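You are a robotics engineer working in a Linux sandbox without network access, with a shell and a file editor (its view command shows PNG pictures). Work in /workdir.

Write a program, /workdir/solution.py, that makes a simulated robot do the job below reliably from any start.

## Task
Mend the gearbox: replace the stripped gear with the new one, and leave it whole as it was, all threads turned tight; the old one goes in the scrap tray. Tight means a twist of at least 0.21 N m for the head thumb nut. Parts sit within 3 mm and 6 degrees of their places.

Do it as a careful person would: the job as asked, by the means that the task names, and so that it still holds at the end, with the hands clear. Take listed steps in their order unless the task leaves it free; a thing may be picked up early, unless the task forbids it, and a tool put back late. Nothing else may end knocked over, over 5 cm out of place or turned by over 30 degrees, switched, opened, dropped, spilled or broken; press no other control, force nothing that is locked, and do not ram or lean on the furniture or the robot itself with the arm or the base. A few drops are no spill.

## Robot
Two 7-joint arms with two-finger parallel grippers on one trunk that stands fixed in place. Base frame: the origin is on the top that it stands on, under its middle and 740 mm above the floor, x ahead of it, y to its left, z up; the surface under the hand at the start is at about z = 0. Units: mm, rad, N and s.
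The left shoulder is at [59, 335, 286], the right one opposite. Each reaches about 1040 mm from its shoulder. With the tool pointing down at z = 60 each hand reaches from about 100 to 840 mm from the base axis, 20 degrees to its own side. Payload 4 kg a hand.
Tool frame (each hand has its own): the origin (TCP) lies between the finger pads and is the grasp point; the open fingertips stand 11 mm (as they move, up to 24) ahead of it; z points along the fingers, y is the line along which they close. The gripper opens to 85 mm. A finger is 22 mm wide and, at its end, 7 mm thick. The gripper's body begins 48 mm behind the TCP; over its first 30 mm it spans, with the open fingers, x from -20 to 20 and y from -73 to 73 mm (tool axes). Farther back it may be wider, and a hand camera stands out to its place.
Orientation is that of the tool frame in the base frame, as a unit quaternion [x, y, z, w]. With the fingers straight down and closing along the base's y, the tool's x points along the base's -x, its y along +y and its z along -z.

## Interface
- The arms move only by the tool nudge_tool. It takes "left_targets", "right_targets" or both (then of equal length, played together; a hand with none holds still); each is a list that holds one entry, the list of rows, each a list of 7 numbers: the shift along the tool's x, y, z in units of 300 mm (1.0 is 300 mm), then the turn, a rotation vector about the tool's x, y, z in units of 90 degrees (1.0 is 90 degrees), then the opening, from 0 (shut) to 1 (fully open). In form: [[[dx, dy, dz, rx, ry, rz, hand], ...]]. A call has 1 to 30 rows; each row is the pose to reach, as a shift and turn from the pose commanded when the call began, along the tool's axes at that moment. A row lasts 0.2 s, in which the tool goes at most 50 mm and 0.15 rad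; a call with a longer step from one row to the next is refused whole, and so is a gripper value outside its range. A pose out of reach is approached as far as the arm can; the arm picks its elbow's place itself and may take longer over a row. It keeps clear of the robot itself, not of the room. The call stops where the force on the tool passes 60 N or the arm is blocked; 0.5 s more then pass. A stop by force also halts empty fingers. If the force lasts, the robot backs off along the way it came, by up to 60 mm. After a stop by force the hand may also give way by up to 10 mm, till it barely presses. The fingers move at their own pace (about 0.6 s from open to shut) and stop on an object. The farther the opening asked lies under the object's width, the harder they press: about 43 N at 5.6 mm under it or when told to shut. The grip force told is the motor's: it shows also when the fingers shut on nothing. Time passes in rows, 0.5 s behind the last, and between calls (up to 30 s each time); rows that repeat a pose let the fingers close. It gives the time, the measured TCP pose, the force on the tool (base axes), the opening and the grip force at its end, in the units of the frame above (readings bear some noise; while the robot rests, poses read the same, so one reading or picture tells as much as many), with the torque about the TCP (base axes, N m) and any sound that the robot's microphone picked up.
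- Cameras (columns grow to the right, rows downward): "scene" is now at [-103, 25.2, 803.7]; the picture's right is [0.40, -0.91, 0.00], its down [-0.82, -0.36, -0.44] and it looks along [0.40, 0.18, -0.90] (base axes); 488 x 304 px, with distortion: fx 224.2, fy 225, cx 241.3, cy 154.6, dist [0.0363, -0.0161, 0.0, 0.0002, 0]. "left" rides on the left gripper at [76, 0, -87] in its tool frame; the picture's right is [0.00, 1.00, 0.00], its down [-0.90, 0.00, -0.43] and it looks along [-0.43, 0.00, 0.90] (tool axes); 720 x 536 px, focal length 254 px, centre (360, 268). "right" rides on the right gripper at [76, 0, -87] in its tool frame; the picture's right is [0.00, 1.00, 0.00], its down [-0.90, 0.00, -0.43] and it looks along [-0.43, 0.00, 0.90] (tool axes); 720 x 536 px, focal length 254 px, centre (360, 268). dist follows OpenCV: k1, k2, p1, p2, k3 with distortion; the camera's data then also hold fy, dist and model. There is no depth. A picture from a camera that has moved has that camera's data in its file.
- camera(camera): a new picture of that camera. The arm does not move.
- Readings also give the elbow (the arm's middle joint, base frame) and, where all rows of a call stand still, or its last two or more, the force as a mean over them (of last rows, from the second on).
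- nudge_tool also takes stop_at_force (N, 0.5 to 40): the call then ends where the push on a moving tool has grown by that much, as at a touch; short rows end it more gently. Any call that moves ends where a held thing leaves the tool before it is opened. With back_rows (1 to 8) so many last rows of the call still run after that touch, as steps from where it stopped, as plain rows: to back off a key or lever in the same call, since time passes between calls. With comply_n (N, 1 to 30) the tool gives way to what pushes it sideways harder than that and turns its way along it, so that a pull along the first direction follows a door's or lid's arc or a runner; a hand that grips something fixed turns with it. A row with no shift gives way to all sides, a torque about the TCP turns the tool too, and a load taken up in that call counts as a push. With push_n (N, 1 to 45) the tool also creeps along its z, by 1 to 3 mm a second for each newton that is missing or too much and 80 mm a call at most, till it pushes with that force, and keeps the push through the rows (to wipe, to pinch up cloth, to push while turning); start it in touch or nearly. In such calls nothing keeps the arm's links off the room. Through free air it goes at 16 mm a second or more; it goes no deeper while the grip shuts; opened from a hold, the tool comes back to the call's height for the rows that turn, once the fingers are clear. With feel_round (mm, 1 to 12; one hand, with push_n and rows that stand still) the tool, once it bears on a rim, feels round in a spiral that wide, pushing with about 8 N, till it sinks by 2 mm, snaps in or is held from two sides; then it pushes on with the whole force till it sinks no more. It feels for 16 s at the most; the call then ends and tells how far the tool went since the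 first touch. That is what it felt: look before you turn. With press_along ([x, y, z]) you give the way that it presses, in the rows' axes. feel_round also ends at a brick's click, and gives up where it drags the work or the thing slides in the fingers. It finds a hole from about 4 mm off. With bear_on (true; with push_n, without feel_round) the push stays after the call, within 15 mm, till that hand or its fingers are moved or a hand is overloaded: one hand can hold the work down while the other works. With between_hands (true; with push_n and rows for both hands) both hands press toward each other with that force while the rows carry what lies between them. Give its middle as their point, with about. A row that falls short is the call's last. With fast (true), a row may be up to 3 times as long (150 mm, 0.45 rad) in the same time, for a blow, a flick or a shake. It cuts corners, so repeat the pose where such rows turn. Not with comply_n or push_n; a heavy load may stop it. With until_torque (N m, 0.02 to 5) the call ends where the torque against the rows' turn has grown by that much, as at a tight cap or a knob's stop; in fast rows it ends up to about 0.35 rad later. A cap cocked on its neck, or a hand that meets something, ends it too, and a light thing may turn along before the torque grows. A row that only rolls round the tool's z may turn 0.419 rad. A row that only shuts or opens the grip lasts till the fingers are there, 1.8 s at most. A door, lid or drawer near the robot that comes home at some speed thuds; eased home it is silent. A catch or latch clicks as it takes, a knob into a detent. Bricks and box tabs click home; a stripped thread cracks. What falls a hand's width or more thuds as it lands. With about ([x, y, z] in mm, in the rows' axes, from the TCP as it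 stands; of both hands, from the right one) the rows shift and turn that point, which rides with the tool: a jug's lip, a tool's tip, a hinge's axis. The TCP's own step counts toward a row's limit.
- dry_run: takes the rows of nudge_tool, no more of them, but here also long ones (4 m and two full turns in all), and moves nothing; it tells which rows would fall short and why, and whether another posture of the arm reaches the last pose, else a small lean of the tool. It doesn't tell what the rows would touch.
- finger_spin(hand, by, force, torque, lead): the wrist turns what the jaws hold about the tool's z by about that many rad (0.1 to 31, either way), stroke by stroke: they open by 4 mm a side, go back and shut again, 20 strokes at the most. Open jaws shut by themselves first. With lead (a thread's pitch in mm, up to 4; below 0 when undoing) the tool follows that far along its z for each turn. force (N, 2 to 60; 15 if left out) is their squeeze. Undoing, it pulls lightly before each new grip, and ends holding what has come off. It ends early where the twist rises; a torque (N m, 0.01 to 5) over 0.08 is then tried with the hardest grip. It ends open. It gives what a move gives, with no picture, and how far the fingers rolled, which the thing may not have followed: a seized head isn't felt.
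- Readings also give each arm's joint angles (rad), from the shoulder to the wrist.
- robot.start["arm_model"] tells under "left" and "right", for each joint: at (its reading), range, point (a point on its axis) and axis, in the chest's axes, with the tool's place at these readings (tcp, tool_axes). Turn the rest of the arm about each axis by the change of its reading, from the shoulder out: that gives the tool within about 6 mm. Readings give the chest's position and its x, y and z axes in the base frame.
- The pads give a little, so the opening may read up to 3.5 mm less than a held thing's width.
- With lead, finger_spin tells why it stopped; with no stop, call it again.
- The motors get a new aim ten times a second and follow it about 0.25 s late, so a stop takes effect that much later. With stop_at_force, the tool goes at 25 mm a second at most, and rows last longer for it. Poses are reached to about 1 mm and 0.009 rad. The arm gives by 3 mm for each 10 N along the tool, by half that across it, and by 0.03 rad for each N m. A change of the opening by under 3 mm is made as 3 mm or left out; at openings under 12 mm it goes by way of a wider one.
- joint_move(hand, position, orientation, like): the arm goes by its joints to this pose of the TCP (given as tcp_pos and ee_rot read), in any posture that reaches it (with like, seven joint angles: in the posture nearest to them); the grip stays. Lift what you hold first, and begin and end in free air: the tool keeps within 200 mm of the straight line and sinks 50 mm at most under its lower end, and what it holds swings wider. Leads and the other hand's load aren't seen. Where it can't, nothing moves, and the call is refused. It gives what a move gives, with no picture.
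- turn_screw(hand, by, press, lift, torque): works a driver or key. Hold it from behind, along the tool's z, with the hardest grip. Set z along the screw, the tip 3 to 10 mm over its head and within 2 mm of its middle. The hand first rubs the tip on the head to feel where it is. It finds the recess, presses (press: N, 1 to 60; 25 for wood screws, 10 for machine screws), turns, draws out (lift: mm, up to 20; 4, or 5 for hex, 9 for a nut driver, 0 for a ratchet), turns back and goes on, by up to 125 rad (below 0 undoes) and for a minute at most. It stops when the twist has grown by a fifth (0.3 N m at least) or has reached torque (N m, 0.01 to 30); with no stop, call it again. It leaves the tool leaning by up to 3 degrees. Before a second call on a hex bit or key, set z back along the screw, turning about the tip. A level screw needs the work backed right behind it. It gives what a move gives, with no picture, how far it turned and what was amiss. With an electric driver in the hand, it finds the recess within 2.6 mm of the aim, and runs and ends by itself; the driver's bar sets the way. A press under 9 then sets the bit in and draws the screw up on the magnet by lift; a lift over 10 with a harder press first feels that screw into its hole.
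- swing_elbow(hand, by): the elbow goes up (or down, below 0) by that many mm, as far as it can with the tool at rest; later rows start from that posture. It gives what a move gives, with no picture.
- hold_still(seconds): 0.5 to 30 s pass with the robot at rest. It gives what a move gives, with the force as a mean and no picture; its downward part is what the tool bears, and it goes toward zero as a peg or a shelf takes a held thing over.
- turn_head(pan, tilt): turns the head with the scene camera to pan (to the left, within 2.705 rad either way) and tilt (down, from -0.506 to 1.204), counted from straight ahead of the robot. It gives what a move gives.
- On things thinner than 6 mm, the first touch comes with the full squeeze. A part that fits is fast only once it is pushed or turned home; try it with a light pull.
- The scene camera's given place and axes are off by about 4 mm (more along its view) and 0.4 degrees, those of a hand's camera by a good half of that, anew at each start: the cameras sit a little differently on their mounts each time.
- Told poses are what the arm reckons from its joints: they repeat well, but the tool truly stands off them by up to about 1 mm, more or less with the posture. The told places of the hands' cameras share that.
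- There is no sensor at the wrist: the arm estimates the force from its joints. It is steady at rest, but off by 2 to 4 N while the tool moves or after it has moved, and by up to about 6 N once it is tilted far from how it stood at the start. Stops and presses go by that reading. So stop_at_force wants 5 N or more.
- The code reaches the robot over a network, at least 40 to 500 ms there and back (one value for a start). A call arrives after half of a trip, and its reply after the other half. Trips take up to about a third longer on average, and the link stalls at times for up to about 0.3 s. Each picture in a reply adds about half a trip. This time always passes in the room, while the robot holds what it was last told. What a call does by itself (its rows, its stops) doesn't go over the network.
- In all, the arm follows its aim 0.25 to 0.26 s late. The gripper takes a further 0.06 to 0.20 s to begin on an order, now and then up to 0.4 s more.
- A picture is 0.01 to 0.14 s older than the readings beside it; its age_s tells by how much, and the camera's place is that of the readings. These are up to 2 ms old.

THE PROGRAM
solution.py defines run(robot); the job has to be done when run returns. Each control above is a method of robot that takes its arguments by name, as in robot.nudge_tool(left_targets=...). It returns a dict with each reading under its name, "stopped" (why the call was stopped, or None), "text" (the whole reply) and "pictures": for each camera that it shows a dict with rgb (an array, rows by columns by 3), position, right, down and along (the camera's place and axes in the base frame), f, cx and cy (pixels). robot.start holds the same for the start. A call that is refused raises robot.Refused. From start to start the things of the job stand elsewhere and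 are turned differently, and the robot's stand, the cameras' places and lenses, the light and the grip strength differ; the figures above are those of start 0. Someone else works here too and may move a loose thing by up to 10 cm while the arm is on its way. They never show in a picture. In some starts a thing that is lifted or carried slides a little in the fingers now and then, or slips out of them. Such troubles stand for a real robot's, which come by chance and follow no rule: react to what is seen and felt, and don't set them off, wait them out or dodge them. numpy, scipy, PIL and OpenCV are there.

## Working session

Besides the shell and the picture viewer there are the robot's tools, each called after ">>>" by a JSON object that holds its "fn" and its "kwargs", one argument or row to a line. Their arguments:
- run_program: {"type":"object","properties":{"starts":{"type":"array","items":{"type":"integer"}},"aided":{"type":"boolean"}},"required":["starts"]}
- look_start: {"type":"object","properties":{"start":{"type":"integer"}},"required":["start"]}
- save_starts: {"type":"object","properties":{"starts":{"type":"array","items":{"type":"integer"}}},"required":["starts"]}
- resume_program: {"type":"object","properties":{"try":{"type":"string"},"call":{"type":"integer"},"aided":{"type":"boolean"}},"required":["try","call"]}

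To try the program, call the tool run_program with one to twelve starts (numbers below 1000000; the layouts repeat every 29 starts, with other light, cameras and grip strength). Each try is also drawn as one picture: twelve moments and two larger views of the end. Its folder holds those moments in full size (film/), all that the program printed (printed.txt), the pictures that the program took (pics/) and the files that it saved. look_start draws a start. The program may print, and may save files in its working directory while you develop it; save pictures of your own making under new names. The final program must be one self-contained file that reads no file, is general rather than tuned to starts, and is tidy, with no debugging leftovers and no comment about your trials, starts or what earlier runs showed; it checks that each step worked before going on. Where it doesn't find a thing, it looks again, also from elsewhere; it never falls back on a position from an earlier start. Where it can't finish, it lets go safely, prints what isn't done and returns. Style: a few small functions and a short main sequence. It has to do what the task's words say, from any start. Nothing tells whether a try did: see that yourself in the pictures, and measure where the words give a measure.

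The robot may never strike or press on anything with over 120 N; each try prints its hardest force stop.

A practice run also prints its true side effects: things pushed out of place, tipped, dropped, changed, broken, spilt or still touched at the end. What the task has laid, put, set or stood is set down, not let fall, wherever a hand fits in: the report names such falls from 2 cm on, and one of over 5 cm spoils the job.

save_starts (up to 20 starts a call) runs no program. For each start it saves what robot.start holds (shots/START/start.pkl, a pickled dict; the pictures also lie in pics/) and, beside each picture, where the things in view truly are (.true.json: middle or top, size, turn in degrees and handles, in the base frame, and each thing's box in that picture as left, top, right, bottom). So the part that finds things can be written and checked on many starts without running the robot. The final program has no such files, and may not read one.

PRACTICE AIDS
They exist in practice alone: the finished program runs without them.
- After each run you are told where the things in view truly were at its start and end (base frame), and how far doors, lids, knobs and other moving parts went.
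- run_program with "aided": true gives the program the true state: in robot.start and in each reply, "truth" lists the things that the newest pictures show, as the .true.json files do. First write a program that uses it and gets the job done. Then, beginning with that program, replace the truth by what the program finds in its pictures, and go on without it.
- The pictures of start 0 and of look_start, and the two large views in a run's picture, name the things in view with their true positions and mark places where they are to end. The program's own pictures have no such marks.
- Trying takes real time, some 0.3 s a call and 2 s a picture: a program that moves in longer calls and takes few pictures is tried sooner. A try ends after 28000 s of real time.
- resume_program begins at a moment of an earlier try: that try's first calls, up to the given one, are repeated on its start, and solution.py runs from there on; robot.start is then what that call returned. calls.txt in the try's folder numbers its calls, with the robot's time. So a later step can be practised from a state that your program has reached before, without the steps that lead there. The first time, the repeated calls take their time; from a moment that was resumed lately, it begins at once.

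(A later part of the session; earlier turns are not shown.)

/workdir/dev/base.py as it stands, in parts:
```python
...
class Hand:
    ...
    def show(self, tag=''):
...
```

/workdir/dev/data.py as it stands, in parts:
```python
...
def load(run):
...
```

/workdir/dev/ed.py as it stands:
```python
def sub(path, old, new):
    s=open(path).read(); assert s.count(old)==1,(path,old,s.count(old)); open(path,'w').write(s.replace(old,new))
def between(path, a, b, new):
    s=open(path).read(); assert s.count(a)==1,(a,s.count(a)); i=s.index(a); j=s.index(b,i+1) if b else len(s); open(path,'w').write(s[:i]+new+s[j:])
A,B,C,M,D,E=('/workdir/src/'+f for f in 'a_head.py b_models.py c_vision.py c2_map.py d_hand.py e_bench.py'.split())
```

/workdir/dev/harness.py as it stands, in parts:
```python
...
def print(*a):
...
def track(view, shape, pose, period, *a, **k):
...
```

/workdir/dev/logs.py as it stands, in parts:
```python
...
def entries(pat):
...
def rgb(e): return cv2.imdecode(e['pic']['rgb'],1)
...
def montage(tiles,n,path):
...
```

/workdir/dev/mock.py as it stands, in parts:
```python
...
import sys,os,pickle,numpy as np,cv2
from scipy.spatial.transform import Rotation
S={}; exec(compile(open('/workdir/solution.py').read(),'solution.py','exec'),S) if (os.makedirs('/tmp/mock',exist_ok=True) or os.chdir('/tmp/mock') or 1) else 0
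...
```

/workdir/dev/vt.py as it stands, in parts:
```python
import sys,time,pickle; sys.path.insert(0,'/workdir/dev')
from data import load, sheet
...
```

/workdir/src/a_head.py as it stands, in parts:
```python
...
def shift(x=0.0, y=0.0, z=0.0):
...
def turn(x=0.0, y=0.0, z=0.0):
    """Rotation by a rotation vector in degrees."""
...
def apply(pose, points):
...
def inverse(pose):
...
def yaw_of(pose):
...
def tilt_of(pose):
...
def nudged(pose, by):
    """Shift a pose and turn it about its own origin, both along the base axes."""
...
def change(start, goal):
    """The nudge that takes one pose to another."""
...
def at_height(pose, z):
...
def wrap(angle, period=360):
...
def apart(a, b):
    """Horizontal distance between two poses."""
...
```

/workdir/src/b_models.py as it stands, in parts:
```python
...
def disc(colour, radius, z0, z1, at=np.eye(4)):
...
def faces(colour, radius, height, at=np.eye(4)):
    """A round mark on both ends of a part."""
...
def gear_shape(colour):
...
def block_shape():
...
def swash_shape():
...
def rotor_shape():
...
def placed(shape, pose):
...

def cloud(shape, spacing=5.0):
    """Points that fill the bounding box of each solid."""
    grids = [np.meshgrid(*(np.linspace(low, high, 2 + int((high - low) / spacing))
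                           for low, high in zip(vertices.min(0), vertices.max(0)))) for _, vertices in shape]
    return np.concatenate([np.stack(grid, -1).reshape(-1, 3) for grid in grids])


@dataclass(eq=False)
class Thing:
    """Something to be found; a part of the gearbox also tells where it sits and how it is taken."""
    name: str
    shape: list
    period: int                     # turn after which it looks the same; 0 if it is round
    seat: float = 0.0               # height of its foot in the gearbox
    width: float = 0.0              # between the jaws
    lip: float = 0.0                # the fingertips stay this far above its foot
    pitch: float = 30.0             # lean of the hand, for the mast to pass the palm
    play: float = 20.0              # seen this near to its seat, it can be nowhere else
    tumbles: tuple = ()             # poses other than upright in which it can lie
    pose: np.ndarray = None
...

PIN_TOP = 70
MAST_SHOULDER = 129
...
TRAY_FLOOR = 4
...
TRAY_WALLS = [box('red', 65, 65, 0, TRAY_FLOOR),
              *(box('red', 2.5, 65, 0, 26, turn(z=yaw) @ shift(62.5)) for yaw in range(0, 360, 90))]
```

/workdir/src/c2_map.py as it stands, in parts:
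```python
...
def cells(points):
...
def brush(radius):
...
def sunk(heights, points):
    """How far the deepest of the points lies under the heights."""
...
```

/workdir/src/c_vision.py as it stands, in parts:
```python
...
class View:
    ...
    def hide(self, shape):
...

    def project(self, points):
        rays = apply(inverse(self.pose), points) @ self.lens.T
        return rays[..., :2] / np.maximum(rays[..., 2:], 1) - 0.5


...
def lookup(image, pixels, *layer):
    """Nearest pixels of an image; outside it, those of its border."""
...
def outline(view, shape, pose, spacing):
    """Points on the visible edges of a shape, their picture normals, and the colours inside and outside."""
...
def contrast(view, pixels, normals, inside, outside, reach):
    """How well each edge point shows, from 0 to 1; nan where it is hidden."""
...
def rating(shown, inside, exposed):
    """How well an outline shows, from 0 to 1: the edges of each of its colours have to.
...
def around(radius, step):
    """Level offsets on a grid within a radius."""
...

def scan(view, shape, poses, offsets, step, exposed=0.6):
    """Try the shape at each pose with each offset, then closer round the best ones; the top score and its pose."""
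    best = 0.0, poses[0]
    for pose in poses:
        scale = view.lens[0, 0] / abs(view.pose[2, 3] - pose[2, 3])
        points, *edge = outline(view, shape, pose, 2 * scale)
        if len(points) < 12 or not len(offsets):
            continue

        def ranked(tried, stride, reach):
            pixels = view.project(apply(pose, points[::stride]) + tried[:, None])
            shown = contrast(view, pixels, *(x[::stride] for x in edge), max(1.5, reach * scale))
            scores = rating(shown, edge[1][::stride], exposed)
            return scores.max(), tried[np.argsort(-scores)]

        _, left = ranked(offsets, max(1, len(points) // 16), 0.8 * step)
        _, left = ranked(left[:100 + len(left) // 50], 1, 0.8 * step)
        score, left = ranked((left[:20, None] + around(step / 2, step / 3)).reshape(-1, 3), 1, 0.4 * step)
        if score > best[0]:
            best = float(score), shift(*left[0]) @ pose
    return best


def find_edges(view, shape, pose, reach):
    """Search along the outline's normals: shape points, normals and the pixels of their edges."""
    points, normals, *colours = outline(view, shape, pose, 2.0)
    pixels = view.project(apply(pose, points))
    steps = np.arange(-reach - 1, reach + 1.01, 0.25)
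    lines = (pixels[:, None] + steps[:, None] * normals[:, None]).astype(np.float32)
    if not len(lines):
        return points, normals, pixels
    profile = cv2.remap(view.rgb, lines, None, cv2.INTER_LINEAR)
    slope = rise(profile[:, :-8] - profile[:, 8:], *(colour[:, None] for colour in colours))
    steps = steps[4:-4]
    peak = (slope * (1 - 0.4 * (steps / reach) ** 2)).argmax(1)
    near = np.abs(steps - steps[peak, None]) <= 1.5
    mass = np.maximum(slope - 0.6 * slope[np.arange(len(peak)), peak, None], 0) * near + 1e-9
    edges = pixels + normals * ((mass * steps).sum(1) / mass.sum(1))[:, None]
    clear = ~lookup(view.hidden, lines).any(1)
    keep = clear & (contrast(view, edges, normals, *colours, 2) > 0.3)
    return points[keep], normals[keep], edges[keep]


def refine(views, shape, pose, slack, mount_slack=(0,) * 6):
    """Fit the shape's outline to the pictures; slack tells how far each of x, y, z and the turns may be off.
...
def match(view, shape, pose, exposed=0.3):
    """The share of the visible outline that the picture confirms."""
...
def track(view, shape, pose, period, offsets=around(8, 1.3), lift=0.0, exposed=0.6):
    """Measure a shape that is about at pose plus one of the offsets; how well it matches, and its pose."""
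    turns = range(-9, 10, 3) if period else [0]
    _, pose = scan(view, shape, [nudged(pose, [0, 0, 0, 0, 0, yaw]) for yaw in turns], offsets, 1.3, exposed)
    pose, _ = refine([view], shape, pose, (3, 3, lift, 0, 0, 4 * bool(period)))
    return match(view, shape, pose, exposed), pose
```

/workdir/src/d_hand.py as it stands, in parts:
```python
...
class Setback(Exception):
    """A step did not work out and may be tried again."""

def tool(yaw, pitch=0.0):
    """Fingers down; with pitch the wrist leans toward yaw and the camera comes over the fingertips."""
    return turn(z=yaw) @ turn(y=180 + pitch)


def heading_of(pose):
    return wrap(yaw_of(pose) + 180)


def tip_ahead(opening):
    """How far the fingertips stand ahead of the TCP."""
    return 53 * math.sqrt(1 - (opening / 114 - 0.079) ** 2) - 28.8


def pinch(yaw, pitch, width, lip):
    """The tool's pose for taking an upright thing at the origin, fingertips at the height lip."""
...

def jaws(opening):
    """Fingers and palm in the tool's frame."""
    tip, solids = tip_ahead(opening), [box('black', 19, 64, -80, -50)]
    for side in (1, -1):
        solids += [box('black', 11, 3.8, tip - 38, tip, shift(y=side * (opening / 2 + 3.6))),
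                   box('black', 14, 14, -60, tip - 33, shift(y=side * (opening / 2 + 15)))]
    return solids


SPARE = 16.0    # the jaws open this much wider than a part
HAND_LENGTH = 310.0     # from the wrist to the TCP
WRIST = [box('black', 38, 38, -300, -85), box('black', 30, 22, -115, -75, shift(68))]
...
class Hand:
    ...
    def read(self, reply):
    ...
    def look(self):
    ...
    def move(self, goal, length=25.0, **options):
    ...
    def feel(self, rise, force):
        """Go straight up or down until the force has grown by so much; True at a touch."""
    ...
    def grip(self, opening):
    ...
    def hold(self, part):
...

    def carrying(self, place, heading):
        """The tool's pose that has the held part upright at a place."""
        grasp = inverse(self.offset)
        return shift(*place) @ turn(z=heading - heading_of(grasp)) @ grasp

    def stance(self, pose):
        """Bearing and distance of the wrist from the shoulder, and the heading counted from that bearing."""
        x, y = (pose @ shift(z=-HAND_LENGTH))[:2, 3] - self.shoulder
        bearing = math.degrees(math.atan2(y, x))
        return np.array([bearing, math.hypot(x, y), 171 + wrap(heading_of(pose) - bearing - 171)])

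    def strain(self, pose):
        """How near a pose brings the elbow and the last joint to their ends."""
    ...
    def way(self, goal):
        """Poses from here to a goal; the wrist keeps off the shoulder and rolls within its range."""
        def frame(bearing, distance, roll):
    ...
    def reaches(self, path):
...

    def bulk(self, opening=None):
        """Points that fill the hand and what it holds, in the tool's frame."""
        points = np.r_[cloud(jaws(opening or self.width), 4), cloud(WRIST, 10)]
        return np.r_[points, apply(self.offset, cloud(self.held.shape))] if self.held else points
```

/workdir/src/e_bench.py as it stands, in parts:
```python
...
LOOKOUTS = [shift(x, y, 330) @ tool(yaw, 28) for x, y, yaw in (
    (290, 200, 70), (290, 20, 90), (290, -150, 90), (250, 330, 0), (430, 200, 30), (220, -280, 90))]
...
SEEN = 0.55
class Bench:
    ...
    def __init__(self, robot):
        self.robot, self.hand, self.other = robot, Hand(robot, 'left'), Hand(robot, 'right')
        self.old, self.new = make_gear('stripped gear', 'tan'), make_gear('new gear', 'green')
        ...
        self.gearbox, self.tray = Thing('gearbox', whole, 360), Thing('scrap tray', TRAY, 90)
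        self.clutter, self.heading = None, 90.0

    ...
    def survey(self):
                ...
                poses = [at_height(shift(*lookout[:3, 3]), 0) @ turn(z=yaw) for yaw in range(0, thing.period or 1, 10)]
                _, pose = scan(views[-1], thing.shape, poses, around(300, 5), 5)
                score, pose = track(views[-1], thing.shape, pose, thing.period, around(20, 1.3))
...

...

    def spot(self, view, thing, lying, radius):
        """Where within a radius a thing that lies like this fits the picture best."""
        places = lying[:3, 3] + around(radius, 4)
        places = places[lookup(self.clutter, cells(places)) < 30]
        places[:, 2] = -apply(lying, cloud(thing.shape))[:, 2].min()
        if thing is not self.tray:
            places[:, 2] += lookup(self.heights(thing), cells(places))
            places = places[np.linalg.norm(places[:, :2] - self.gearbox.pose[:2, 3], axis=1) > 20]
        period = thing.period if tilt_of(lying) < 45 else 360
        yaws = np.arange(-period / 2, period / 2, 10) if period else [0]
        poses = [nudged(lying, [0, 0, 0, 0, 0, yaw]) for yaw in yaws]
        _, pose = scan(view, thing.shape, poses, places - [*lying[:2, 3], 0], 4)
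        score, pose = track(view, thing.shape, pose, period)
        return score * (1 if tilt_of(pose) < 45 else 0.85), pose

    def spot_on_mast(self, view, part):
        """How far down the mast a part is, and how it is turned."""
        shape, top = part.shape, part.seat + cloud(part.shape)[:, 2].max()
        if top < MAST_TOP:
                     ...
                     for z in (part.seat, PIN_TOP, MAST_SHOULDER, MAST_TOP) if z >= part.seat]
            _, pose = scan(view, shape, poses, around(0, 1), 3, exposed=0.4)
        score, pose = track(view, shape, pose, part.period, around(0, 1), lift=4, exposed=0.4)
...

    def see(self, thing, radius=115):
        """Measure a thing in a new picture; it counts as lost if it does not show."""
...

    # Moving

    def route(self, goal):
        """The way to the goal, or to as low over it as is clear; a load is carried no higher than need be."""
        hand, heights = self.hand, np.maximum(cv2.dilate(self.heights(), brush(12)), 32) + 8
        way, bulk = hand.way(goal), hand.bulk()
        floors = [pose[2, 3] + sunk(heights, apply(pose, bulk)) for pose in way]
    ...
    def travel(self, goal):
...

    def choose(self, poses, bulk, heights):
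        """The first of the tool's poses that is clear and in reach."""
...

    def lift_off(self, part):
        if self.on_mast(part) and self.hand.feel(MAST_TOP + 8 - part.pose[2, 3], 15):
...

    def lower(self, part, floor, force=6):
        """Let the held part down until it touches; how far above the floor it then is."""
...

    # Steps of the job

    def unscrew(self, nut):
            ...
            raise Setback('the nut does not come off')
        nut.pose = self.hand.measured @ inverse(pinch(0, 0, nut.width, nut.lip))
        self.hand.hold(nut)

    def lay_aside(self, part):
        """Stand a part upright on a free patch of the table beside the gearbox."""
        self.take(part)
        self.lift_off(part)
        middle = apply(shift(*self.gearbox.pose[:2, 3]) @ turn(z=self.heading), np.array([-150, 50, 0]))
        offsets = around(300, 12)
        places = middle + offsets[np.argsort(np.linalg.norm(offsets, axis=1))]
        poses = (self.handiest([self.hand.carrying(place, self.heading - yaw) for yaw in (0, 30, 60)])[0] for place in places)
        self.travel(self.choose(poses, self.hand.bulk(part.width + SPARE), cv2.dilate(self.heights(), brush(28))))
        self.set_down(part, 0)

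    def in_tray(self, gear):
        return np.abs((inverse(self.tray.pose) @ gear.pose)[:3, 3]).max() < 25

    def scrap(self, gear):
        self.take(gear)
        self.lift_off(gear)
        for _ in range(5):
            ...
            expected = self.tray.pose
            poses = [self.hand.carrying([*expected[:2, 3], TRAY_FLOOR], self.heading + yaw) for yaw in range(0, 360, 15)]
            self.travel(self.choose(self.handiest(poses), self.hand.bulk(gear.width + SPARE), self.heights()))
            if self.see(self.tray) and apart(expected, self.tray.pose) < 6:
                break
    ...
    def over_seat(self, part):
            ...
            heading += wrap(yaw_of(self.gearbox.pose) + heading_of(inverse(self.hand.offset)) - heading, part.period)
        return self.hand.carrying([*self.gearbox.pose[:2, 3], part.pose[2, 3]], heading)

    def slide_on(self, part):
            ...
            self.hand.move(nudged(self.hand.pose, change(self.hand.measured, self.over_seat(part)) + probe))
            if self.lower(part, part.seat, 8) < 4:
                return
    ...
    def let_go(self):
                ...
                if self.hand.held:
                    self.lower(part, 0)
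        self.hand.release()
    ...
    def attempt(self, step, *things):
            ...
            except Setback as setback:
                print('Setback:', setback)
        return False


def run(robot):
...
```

```bash
cd /workdir; for r in 015_start37 015_start39; do grep -B3 "slipped" runs/$r/verbose.txt | cut -c1-200; done; grep -B5 "bearing block slipped" runs/025_start68/verbose.txt | cut -c1-200; echo; grep -B12 -m1 "no pose" runs/025_start64/verbose.txt | cut -c1-200; echo;  grep -B8 -m1 "no pose" runs/025_start65/verbose.txt | cut -c1-200; echo; grep -B8 -m1 "no pose" runs/025_start66/verbose.txt | cut -c1-200
```

```text
 398.8    see bearing block True [314.5 -90.2  56. ] y-90.6 t0 true [315.0, -90.0, 62.0] -90.0 tilt 0 ERR [-0.5 -0.2  0. ] -0.6
 400.0       . l [314.1 -83.8 100.5] h89 p30 w46.0 F [-1.4, -1.0, 5.1] q [ 0.4  0.6 -0.5  2.1 -0.8  0.1  1.5] 
 401.7       . l [314.5 -83.3  83. ] h89 p30 w46.0 F [0.5, -0.8, 5.4] q [ 0.4  0.7 -0.5  2.1 -0.7  0.1  1.5] 
 403.4       . l [314.4 -83.3  83.1] h89 p30 w29.9 F [-0.6, -0.3, 5.5] q [ 0.4  0.7 -0.5  2.1 -0.7  0.1  1.5] 
 407.0       . l [313.7 -83.8 125.2] h89 p30 w9.9 F [-2.4, -1.2, 3.8] q [ 0.5  0.5 -0.4  2.1 -0.8  0.3  1.5] ['stopped in row 12 (left hand): the held thing left the tool; the commanded pose is now th
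 407.0 Setback: the bearing block slipped out of the fingers

 610.2       . l [ 315.3 -133.8  119.2] h90 p30 w43.7 F [0.3, 0.8, 0.8] q [ 0.6  0.6 -0.4  2.  -0.4  0.2  1. ] 
 611.8       . l [ 315.3 -133.4  131. ] h90 p30 w43.7 F [0.9, -0.2, -0.8] q [ 0.6  0.6 -0.4  2.  -0.4  0.2  1. ] 
 611.8     settle [ 0.  -1.1  0.4 -0.1 -0.  -0. ] err [-0.2 -0.9 -0.1 -0.  -0.1  0. ]
 611.8     track #39 1.00 [ 315.8 -140.9   81.9] y-89.8 t0
 611.8    see swash plate True [ 315.4 -140.4   82. ] y-89.8 t0 true [310.0, -140.0, 91.0] -90.0 tilt 0 ERR [ 0.4 -0.4  0. ] 0.2
 611.8 FIT rotor head
 611.8 TAKE rotor head
 613.5       . l [ 315.4 -133.4  131. ] h90 p30 w46.7 F [1.0, -0.3, -0.8] q [ 0.6  0.6 -0.4  2.  -0.4  0.2  1. ] 
 617.8       . l [ 205.6 -247.1   64. ] h90 p30 w46.7 F [1.3, 0.7, -0.1] q [ 1.1  0.7 -0.2  1.9 -0.3  0.1  0.7] 
 617.8     settle [-0.1 -0.3 -0.  -0.1 -0.  -0. ] err [-0.1 -0.3  0.1 -0.1 -0.   0. ]
 617.8     track #40 0.87 [ 169.7 -312.5    0. ] y-90.7 t0
 617.8    see rotor head True [ 169.7 -312.5    0. ] y-90.7 t0 true [169.0, -313.0, 15.0] -91.0 tilt 0 ERR [ 0.7  0.5 -0. ] 0.3
 617.8 Setback: no pose of the hand is clear and in reach

 535.6 SEARCH bearing block
 541.4       . l [ 171.3 -154.6  225.8] h89 p30 w16.1 F [0.1, -1.1, 1.0] q [ 1.1  0.3 -0.2  2.  -0.3  0.4  0.6] 
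 543.1       . l [ 155.2 -166.7  220.6] h90 p30 w16.1 F [0.3, -1.9, -0.1] q [ 1.2  0.3 -0.1  2.  -0.3  0.4  0.5] 
 543.1     settle [-0.5 -1.   0.1  0.  -0.   0. ] err [-0.7 -1.3  0.6  0.1  0.   0.1]
 543.1     track #27 0.01 [ 262.9 -144.3   53.7] y-34.4 t0
 543.1     track #27 0.75 [ 137.7 -166.9    0. ] y-144.6 t0
 543.1     track #27 0.47 [ 141.5 -167.6   15. ] y35.7 t90
 543.1    see bearing block True [ 137.7 -166.9    0. ] y-144.6 t0 true [137.0, -167.0, 6.0] -144.0 tilt 0 ERR [0.7 0.1 0. ] -0.6
 543.1 Setback: no pose of the hand is clear and in reach

 414.9    see shaft collar False [ 230.8 -293.3   40.9] y-90.4 t0 true [277.0, -264.0, 7.0] -136.0 tilt 180 ERR [-46.2 -29.3  40.9] -0.0
 421.1       . l [281.   56.8 279. ] h37 p29 w16.0 F [1.6, -0.9, -1.6] q [ 0.1  0.3 -0.5  1.8 -0.4  1.3  2. ] 
 424.5       . l [289.  199.6 330.6] h70 p28 w16.0 F [0.9, -2.5, -1.6] q [-0.2 -0.  -0.2  1.9 -0.5  1.4  2.1] 
 424.5     settle [-0.4 -0.8  0.1 -0.1 -0.1  0. ] err [-1.1 -1.1  0.5 -0.1 -0.1 -0.2]
 424.5     track #19 0.03 [ 265.8 -139.3  129. ] y-90.4 t0
 424.5     track #19 0.67 [ 276.7 -264.4    0. ] y-90.4 t0
 424.5     track #19 0.77 [ 273.4 -263.4   10.9] y91.4 t90
 424.5    see shaft collar True [ 276.7 -264.4    0. ] y-90.4 t0 true [277.0, -264.0, 7.0] -136.0 tilt 180 ERR [-0.3 -0.4  0. ] -0.0
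 424.5 Setback: no pose of the hand is clear and in reach
```

```bash
cd /workdir; cat > /tmp/d1.py <<'EOF'
import sys; sys.path.insert(0,'/workdir/dev')
from logs import *
tiles=[]
for s in (59,60,61,62,64,65,66,68,69):
    es=list(entries(f'025_start{s}'))
    e=es[-1]; im=rgb(e); t=cv2.resize(im,(540,402),interpolation=cv2.INTER_AREA); cv2.putText(t,f"{s} {e['by']}",(4,16),0,0.6,(255,0,255),2); tiles.append(t)
montage(tiles,3,'/workdir/m.png')
EOF
python3 /tmp/d1.py
```

```text
(no output)
```

View /workdir/m.png

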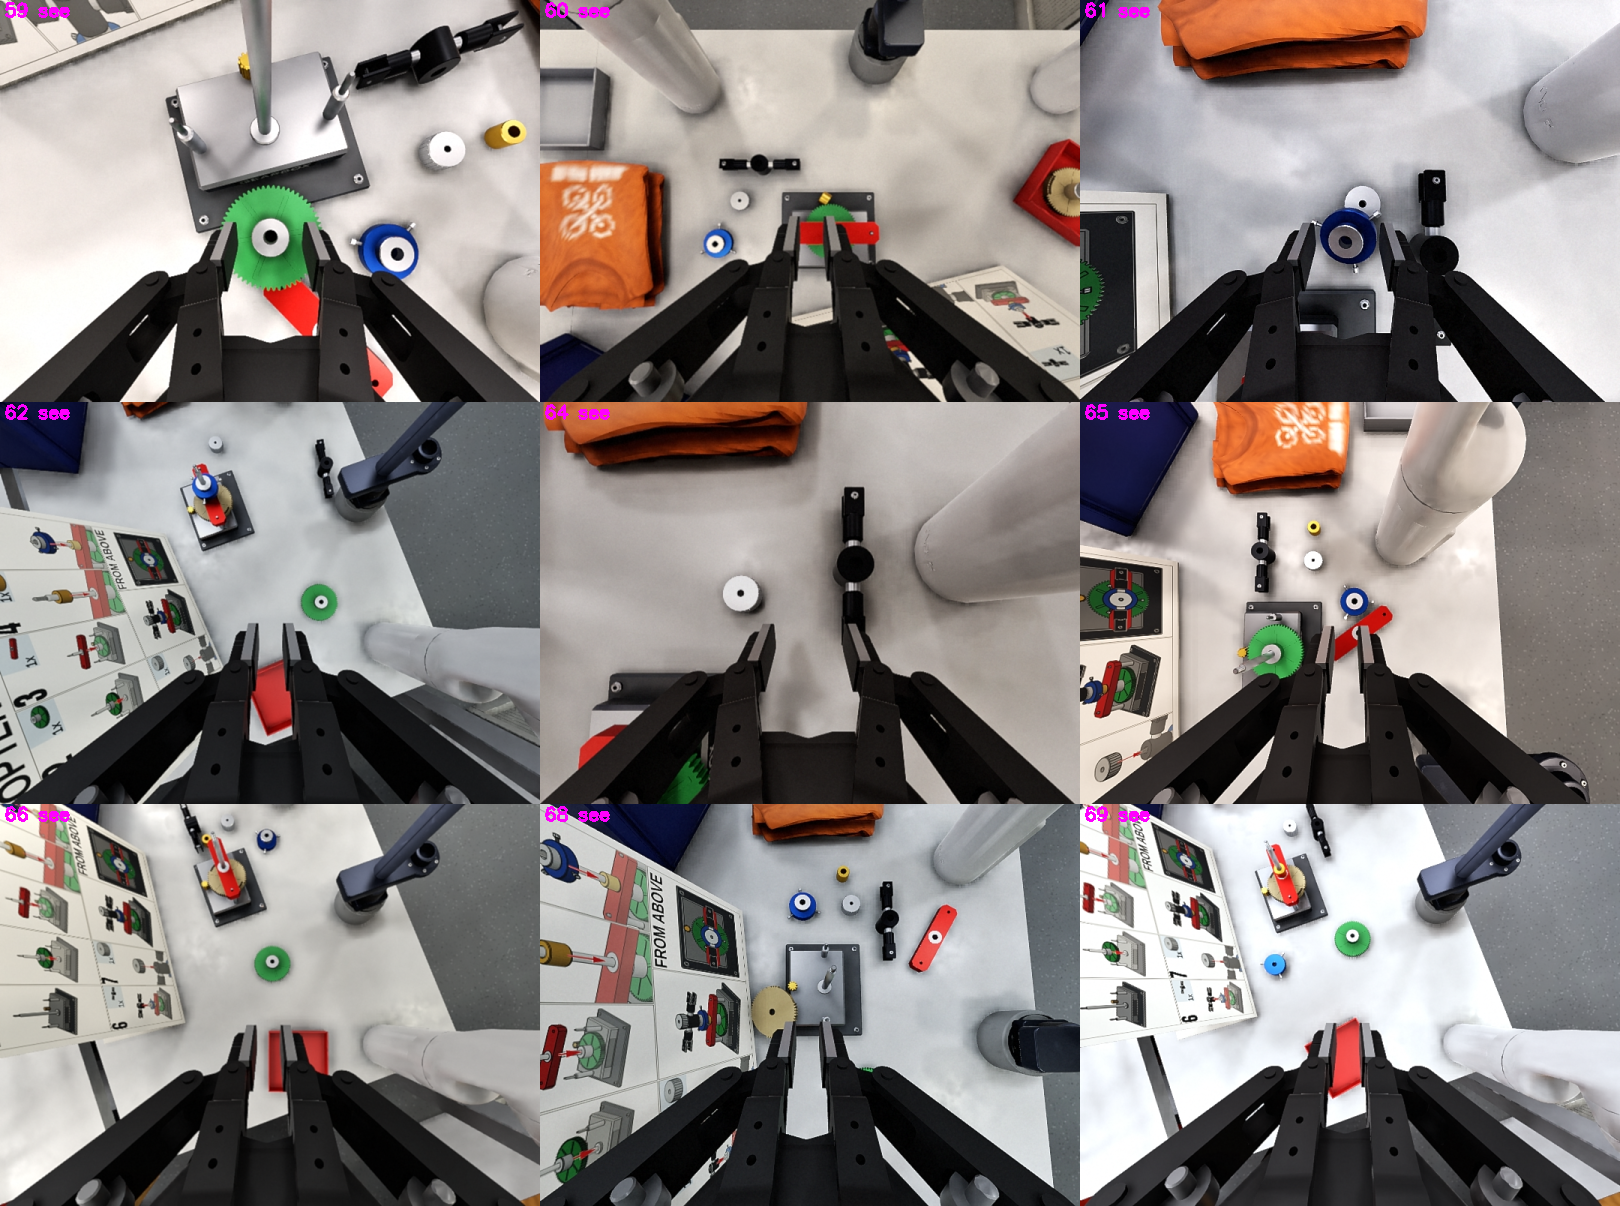

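```bash
cd /workdir; mkdir -p old/src025; cp src/*.py old/src025/; python3 - <<'EOF'
exec(open('/workdir/dev/ed.py').read())
sub(A, "from scipy.spatial.transform import Rotation", "from scipy.spatial import ConvexHull\nfrom scipy.spatial.transform import Rotation")
# ---- models
between(B, "def cloud(shape", "PIN_TOP = 70", '''def cloud(shape, spacing=5.0):
    """Points that fill the solids."""
    points = []
    for _, vertices in shape:
        lines = (np.linspace(low, high, 2 + int((high - low) / spacing))
                 for low, high in zip(vertices.min(0), vertices.max(0)))
        grid = np.stack(np.meshgrid(*lines), -1).reshape(-1, 3)
        planes = ConvexHull(vertices, qhull_options='QJ').equations
        points += [vertices, grid[(grid @ planes[:, :3].T + planes[:, 3]).max(1) < 0.01]]
    return np.concatenate(points)


def span(shape, pose=np.eye(4)):
    """The lowest and the highest z of the solids at a pose."""
    z = apply(pose, np.concatenate([vertices for _, vertices in shape]))[:, 2]
    return z.min(), z.max()


''')
s = open(B).read()
s += '''
# ---------------------------------------------------------------- parts and their grips

ALL_ROUND = range(0, 360, 15)
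ACROSS = (0, 180)
TUMBLES = [turn(x=0), turn(x=-90), turn(x=180)]


def tool(yaw, pitch=0.0):
    """Fingers down; with pitch the wrist leans toward yaw and the camera comes over the fingertips."""
    return turn(z=yaw) @ turn(y=180 + pitch)


def tip_ahead(opening):
    """How far the fingertips stand ahead of the TCP."""
    return 53 * math.sqrt(1 - (opening / 114 - 0.079) ** 2) - 28.8


@dataclass(eq=False)
class Grip:
    width: float                    # between the jaws
    poses: list                     # of the tool in the frame of the part, all as good


@dataclass(eq=False)
class Thing:
    """Something to be found; a part of the gearbox also tells where it sits and how it is taken."""
    name: str
    shape: list
    period: int                     # turn after which it looks the same; 0 if it is round
    seat: float = 0.0               # height of its foot in the gearbox
    grips: tuple = ()               # the first serves at the mast, the others to get it free and upright
    play: float = 20.0              # seen this near to its seat, it can be nowhere else
    pose: np.ndarray = None
    lost: bool = True


def clasp(width, at, pitch, yaws=ALL_ROUND, depth=6):
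    """A grip with the wrist toward one of the yaws and the fingertips this far past the origin of at."""
    reach = shift(z=depth - tip_ahead(width))
    return Grip(width, [at @ tool(yaw + 180 * (pitch < 0), pitch) @ reach for yaw in yaws])


def from_above(width, lip, pitches=(30, 0), yaws=ALL_ROUND, x=0):
    """Grips on an upright part, the fingertips lip above its foot; with pitch the mast passes the palm."""
    heights = (lip + 10 * math.cos(lean) + 11 * math.sin(lean) for lean in np.radians(pitches))
    return [clasp(width, shift(x, 0, z), pitch, yaws, 10) for pitch, z in zip(pitches, heights)]


def by_rim(width, z, yaws=ALL_ROUND):
    """Grips across a round part on its side or overturned; the first ones turn it up the farthest."""
    return [clasp(width, shift(z=z), pitch, yaws) for pitch in (55, 90, -120, -140, -165)]


def by_arm(width, z, rolls):
    """Grips beside the middle of a long part, rolled about its length."""
    return [clasp(width, shift(x, 0, z) @ turn(x=side * roll), 0, ACROSS)
            for roll in rolls for x in (33, -33) for side in (1, -1)]


def make_gear(name, colour):
    return Thing(name, gear_shape(colour), 0, 32, from_above(28, 10) + by_rim(81, 4.5))


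def make_stack():
    """What sits on the mast above the gear, from the bottom up."""
    collar = [disc('brass', 10.9, 0, 14), *faces('hole', 5.3, 14)]
    nut = [disc('background', 15.8, 0, 13), *faces('steel', 15.6, 13), *faces('hole', 3.05, 13)]
    block_grips = from_above(30, 1.5, yaws=ACROSS) + by_arm(30, 8, [0]) + by_arm(12, 6, [90])
    rotor_grips = (from_above(30, 7, yaws=(0, 180, 20, 160, 200, 340)) + by_arm(16, 20, (0, 70, 90))
                   + by_rim(30, 15, ACROSS) + by_arm(16, 20, [170]))
    return [Thing('bearing block', block_shape(), 180, 56, block_grips, play=7),
            Thing('shaft collar', collar, 0, 68, from_above(22, 1.5) + by_rim(22, 7)),
            Thing('swash plate', swash_shape(), 120, 82, from_above(28, 11) + by_rim(48, 3.5, (30, 150, 270))),
            Thing('rotor head', rotor_shape(), 180, 100, rotor_grips),
            Thing('thumb nut', nut, 0, 130, from_above(31, 2.5, (0, 30)) + by_rim(31, 6.5))]


'''
s = s.replace("yaws=ALL_ROUND, x=0):", "yaws=ALL_ROUND):").replace("shift(x, 0, z), pitch, yaws, 10)", "shift(z=z), pitch, yaws, 10)")
s = s.replace("for yaw in range(0, 360, 90))]\n\n\n\n#", "for yaw in range(0, 360, 90))]\n\n\n#")
open(B, 'w').write(s)

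# ---- vision: several views in a scan
between(C, "def scan(view,", "def find_edges", '''def scan(views, shape, poses, offsets, step, exposed=0.6):
    """Try the shape at each pose with each offset, then closer round the best ones; the top score and its pose."""
    def rate(view, pose, edges, tried, few, reach):
        stride = max(1, len(edges[0]) // 16) if few else 1
        points, normals, inside, outside = (values[::stride] for values in edges)
        pixels = view.project(apply(pose, points) + tried[:, None])
        shown = contrast(view, pixels, normals, inside, outside, max(1.5, reach * view.scale(pose)))
        return rating(shown, inside, exposed) * (len(edges[0]) >= 12)

    def ranked(pose, outlines, tried, *how):
        scores = np.mean([rate(view, pose, edges, tried, *how) for view, edges in zip(views, outlines)], 0)
        return scores.max(), tried[np.argsort(-scores)]

    best = 0.0, poses[0]
    for pose in poses if len(offsets) else ():
        outlines = [outline(view, shape, pose, 2 * view.scale(pose)) for view in views]
        _, left = ranked(pose, outlines, offsets, True, 0.8 * step)
        _, left = ranked(pose, outlines, left[:100 + len(left) // 50], False, 0.8 * step)
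        closer = (left[:20, None] + around(step / 2, step / 3)).reshape(-1, 3)
        score, left = ranked(pose, outlines, closer, False, 0.4 * step)
        if score > best[0]:
            best = float(score), shift(*left[0]) @ pose
    return best


''')
sub(C, "    def project(self, points):", '''    def scale(self, pose):
        """Pixels to a mm at the height of a pose."""
        return self.lens[0, 0] / abs(self.pose[2, 3] - pose[2, 3])

    def project(self, points):''')
sub(C, "_, pose = scan(view, shape, [nudged", "_, pose = scan([view], shape, [nudged")
s = open(C).read().rstrip('\n') + '''


def locate(views, shape, place):
    """The pose of a shape that lies in any way at about a place, and how well it matches."""
    offsets = np.concatenate([around(24, 4) + (0, 0, z) for z in range(0, 64, 4)])
    found = []
    for tumble in TUMBLES:
        turns = [turn(z=yaw) @ turn(*lean, 0) @ tumble for yaw in ALL_ROUND
                 for lean in ((0, 0), (20, 0), (-20, 0), (0, 20))]
        poses = [shift(*place, -span(shape, pose)[0]) @ pose @ shift(z=0) for pose in turns]
        _, pose = scan(views, shape, poses, offsets, 4)
        pose, _ = refine(views, shape, pose, (5, 5, 5, 10, 10, 10))
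        found.append((np.mean([match(view, shape, pose) for view in views]) - tilt_of(pose) / 3000, pose))
    return max(found, key=lambda found: found[0])


'''
open(C, 'w').write(s)

# ---- hand
between(D, "def tool(yaw", "def heading_of", "")
between(D, "def tip_ahead(", "def jaws(", "")
sub(D, "SPARE = 16.0 ", "SPARE = 12.0 ")
between(D, "    def carrying(self", "    def stance(", '''    def bottom(self):
        """The height of the lowest point of the hand and its load."""
        return span(self.shape(), self.measured)[0]

    def righted(self):
        """The tool's pose at heading 0 that stands the load on the origin, as upright as the hand can lean."""
        grasp, shape = inverse(self.offset), self.shape(self.width + SPARE)
        axis = np.cross(grasp[:3, 2], (0, 0, -1))
        for lean in range(60, 0, -5):
            pose = turn(*axis * max(0, 180 - tilt_of(grasp) - lean) / (np.linalg.norm(axis) + 1e-9)) @ grasp
            if span(shape, pose)[0] > span(self.held.shape, pose @ self.offset)[0] - 4:
                break
        return shift(z=-span(shape, pose)[0]) @ turn(z=-heading_of(pose)) @ pose

''')
between(D, "    def bulk(self", None, '''    def shape(self, opening=None):
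        """The hand and its load in the tool's frame."""
        return jaws(opening or self.width) + WRIST + (placed(self.held.shape, self.offset) if self.held else [])


''')

# ---- bench
sub(E, "scan(views[-1], thing.shape", "scan(views[-1:], thing.shape")
between(E, "    def spot(self", "    def spot_on_mast", '''    def spot(self, view, thing, lying, radius):
        """Where within a radius a thing that lies like this fits the picture best."""
        places = lying[:3, 3] + around(radius, 4)
        places = places[lookup(self.clutter, cells(places)) < 30]
        if thing.lost:
            places[:, 2] -= span(thing.shape, lying)[0]
        if thing.lost and thing.seat:
            places[:, 2] += lookup(self.heights(), cells(places))
        places = places[np.linalg.norm(places[:, :2] - self.gearbox.pose[:2, 3], axis=1) > 20]
        period = thing.period if abs(lying[2, 2]) > 0.7 else 360
        yaws = np.arange(-period / 2, period / 2, 10) if period else [0]
        poses = [nudged(lying, [0, 0, 0, 0, 0, yaw]) for yaw in yaws]
        _, pose = scan([view], thing.shape, poses, places - lying[:3, 3], 4)
        return track(view, thing.shape, pose, period)

''')
sub(E, "part.seat + cloud(part.shape)[:, 2].max()", "part.seat + span(part.shape)[1]")
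sub(E, "_, pose = scan(view, shape, poses, around(0, 1)", "_, pose = scan([view], shape, poses, around(0, 1)")
between(E, "    def see(self", "    # Moving", '''    def look_for(self, thing):
        """A new picture in which the other loose parts are masked."""
        view = self.hand.look()
        for other in (self.new, *self.built):
            if other is not thing and not other.lost and not self.on_mast(other):
                view.hide(placed(other.shape, other.pose))
        return view

    def see(self, thing):
        """Measure a thing anew, which may have been moved; it counts as lost if it does not show."""
        view = self.look_for(thing)
        if self.on_mast(thing):
            score, pose = self.spot_on_mast(view, thing)
        else:
            score, pose = track(view, thing.shape, thing.pose, thing.period)
            score, pose = max((score + 0.05, pose), self.spot(view, thing, thing.pose, 115), key=lambda found: found[0])
        thing.lost = score < SEEN
        if not thing.lost:
            thing.pose = pose
        return not thing.lost

    def look_from(self, goal, thing):
        """A list with the picture from a pose, empty if the hand can't get there."""
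        if not self.hand.reaches(self.route(goal)):
            return []
        self.travel(goal)
        return [self.look_for(thing)]

    def study(self, part, place):
        """Measure from three sides how a part lies at about a place."""
        heading = heading_of(self.handiest([shift(*place, 100) @ tool(yaw, 30) for yaw in ALL_ROUND])[0])
        views = [view for x, y in ((20, 80), (100, 0), (20, -80))
                 for view in self.look_from(shift(*place, 90) @ turn(z=heading) @ shift(x, y) @ tool(0, 30), part)]
        score, pose = locate(views, part.shape, place) if len(views) > 1 else (0, part.pose)
        if tilt_of(pose) < 5 and pose[2, 3] < 4:
            pose = shift(*pose[:2, 3]) @ turn(z=yaw_of(pose))
        return score, pose

    def search(self, thing):
        """Look for a lost thing from over where it was, then from the lookouts."""
        above = [shift(*thing.pose[:2, 3], 220) @ tool(yaw, 30) for yaw in (self.heading, 0)]
        here = shift(*thing.pose[:2, 3]) @ turn(z=yaw_of(thing.pose))
        for lookout, radius in [(pose, 200) for pose in above] + [(pose, 500) for pose in LOOKOUTS]:
            for view in self.look_from(lookout, thing):
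                found = [self.spot(view, thing, here @ way, radius) for way in TUMBLES[:3 if thing.seat else 1]]
                score, pose = max(found, key=lambda found: found[0] - tilt_of(found[1]) / 1000)
                if thing.seat:
                    on_mast = self.spot_on_mast(view, thing)
                    if on_mast[0] > 0.85 * score:
                        score, pose = on_mast
                    elif score > 0.8 * SEEN:
                        score, pose = self.study(thing, apply(pose, np.array([0, 0, span(thing.shape)[1] / 2]))[:2])
                if score > SEEN:
                    thing.pose, thing.lost = pose, False
                    return
        raise Setback(f'the {thing.name} is not to be seen')

''')
sub(E, "way, bulk = hand.way(goal), hand.bulk()", "way, bulk = hand.way(goal), cloud(hand.shape())")
between(E, "    def choose(self", "    def lift_off", '''    def choose(self, poses, opening, heights):
        """The first of the tool's poses that is clear and in reach."""
        bulk, failed = cloud(self.hand.shape(opening), 4), []
        for pose in poses:
            if sunk(heights, apply(pose, bulk)) < 1 and all(np.abs(change(pose, other) / (4, 4, 4, 1, 1, 1)).max() > 12 for other in failed):
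                if self.hand.reaches([*self.route(pose), pose]):
                    return pose
                failed.append(pose)
        raise Setback('no pose of the hand is clear and in reach')

    def handiest(self, poses):
        """The poses that point down enough, the easiest first; at the mast, those with the usual heading."""
        def cost(pose):
            askew = abs(wrap(heading_of(pose) - self.heading))
            if apart(pose, self.gearbox.pose) < 20:
                return askew
            return self.hand.strain(pose) + 0.3 * askew + 300 * abs(pose[2, 1])

        return sorted((pose for pose in poses if tilt_of(pose) > 115), key=cost)

    def grasp(self, part):
        """Choose the first of a part's grips that can be had; the tool's pose in the frame of the part."""
        heights = self.heights(part)
        for self.grip in part.grips:
            with suppress(Setback):
                pose = self.choose(self.handiest(part.pose @ self.grip.poses), self.grip.width + SPARE, heights)
                return inverse(part.pose) @ pose
        raise Setback(f'the fingers cannot get at the {part.name}')

    def reach(self, part):
        """Bring the open jaws round a part, looking again on the way."""
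        for _ in range(6):
            if part.lost:
                self.search(part)
            expected, grasp = part.pose, self.grasp(part)
            self.hand.grip(self.grip.width + SPARE)
            self.travel(expected @ grasp)
            if self.see(part) and np.abs(change(expected, part.pose)).max() < 8:
                break
        else:
            raise Setback(f'the {part.name} does not stay in view')
        goal = part.pose @ grasp
        self.hand.move(at_height(goal, self.hand.pose[2, 3]))
        if self.hand.feel(goal[2, 3] - self.hand.pose[2, 3], 10) and self.hand.pose[2, 3] > goal[2, 3] + 4:
            raise Setback(f'the fingers met something on the way to the {part.name}')

    def take(self, part):
        if self.hand.held is not part:
            self.reach(part)
            self.hand.grip(0)
            if abs(self.hand.width - self.grip.width) > 3.5:
                raise Setback(f'the fingers missed the {part.name}')
            self.hand.hold(part)

    def take_upright(self, part):
        """Take a part by its first grip; one that has tumbled or is hemmed in is laid aside first."""
        for _ in range(4):
            self.take(part)
            if self.grip is part.grips[0] and tilt_of(part.pose) < 3:
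                return
            self.lay_aside(part)
        raise Setback(f'the {part.name} does not come to stand upright')

''')
between(E, "    def lower(self", "    # Steps of the job", '''    def lower(self, floor, force=6):
        """Let the load down until it touches; how far above the floor it then is."""
        self.hand.feel(floor - 6 - self.hand.bottom(), force)
        return self.hand.bottom() - floor

    def release(self):
        self.hand.release()
        self.travel(self.hand.pose)

    def set_down(self, part, floor):
        if self.lower(floor) > 6:
            raise Setback(f'something is under the {part.name}')
        part.lost = tilt_of(part.pose) > 5
        part.pose = shift(*part.pose[:2, 3], floor) @ turn(z=yaw_of(part.pose))
        self.hand.release()
        self.hand.move(self.hand.pose @ shift(z=-20))
        self.travel(self.hand.pose)
        if part.lost or not self.see(part):
            self.search(part)

''')
sub(E, "inverse(pinch(0, 0, nut.width, nut.lip))", "inverse(nut.grips[0].poses[0])")
between(E, "    def lay_aside(self", "    def in_tray", '''    def lay_aside(self, part):
        """Put a part on a free patch of the table beside the gearbox, as upright as the hand can turn it."""
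        self.take(part)
        self.lift_off(part)
        middle = apply(shift(*self.gearbox.pose[:2, 3]) @ turn(z=self.heading), np.array([-150, 50, 0]))
        places = middle + sorted(around(300, 12), key=np.linalg.norm)
        righted = self.hand.righted()
        turns = np.array([turn(z=self.heading - yaw) @ righted for yaw in range(0, 360, 30)])
        poses = (self.handiest(shift(*place) @ turns)[rank] for rank in (0, 2, 4) for place in places)
        obstacles = cv2.dilate(self.heights(), brush(30))
        self.travel(self.choose(poses, self.hand.width + SPARE, obstacles))
        self.set_down(part, 0)

''')
sub(E, '''        self.take(gear)
        self.lift_off(gear)''', '''        self.take_upright(gear)
        self.lift_off(gear)''')
between(E, "            poses = [self.hand.carrying([*expected", "            if self.see(self.tray) and apart", '''            turns = np.array([turn(z=self.heading + yaw) for yaw in ALL_ROUND]) @ self.hand.righted()
            poses = self.handiest(shift(*expected[:2, 3], TRAY_FLOOR) @ turns)
            self.travel(self.choose(poses, self.hand.width + SPARE, self.heights()))
''')
sub(E, "return self.hand.carrying([*self.gearbox.pose[:2, 3], part.pose[2, 3]], heading)", "return shift(*self.gearbox.pose[:2, 3], self.hand.bottom()) @ turn(z=heading) @ self.hand.righted()")
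sub(E, "self.lower(part, part.seat, 8)", "self.lower(part.seat, 8)")
sub(E, '''            self.take(part)
            if tilt_of(part.pose) > 3:
                self.lay_aside(part)
                continue
''', '''            self.take_upright(part)
''')
sub(E, "self.lower(part, 0)", "self.lower(0)")
sub(E, "                print('Setback:', setback)\n", "                print('Setback:', setback)\n                for thing in things:\n                    thing.lost = thing is not self.hand.held\n")
sub(E, "self.clutter, self.heading = None, 90.0", "self.clutter, self.heading, self.grip = None, 90.0, None")
EOF
grep -n "bulk\|\.width\b" src/e_bench.py | head -20; sed -n '/PIN_TOP = 70/,/parts and their/p' src/b_models.py
```

```text
172:        way, bulk = hand.way(goal), cloud(hand.shape())
173:        floors = [pose[2, 3] + sunk(heights, apply(pose, bulk)) for pose in way]
186:        bulk, failed = cloud(self.hand.shape(opening), 4), []
188:            if sunk(heights, apply(pose, bulk)) < 1 and all(np.abs(change(pose, other) / (4, 4, 4, 1, 1, 1)).max() > 12 for other in failed):
209:                pose = self.choose(self.handiest(part.pose @ self.grip.poses), self.grip.width + SPARE, heights)
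219:            self.hand.grip(self.grip.width + SPARE)
234:            if abs(self.hand.width - self.grip.width) > 3.5:
290:        self.travel(self.choose(poses, self.hand.width + SPARE, obstacles))
305:            self.travel(self.choose(poses, self.hand.width + SPARE, self.heights()))
PIN_TOP = 70
MAST_SHOULDER = 129
MAST_TOP = 142
THREAD_START = 136
THREAD_TURNS = 6
TRAY_FLOOR = 4
PLATE = [box('black', 80, 65, 0, 6), disc('brass', 7, 32, 42, shift(y=49))]
FRAME = [*PLATE, box('steel', 61, 44, 6, 30, shift(y=12)), disc('steel', 5, 30, MAST_TOP),
         *(disc('steel', radius, 30, top, shift(x)) for x in (-52, 52) for radius, top in ((6, 56), (2.5, PIN_TOP)))]
TRAY = [box('red', 65, 65, 0, 26)]
TRAY_WALLS = [box('red', 65, 65, 0, TRAY_FLOOR),
              *(box('red', 2.5, 65, 0, 26, turn(z=yaw) @ shift(62.5)) for yaw in range(0, 360, 90))]


# ---------------------------------------------------------------- parts and their grips
```

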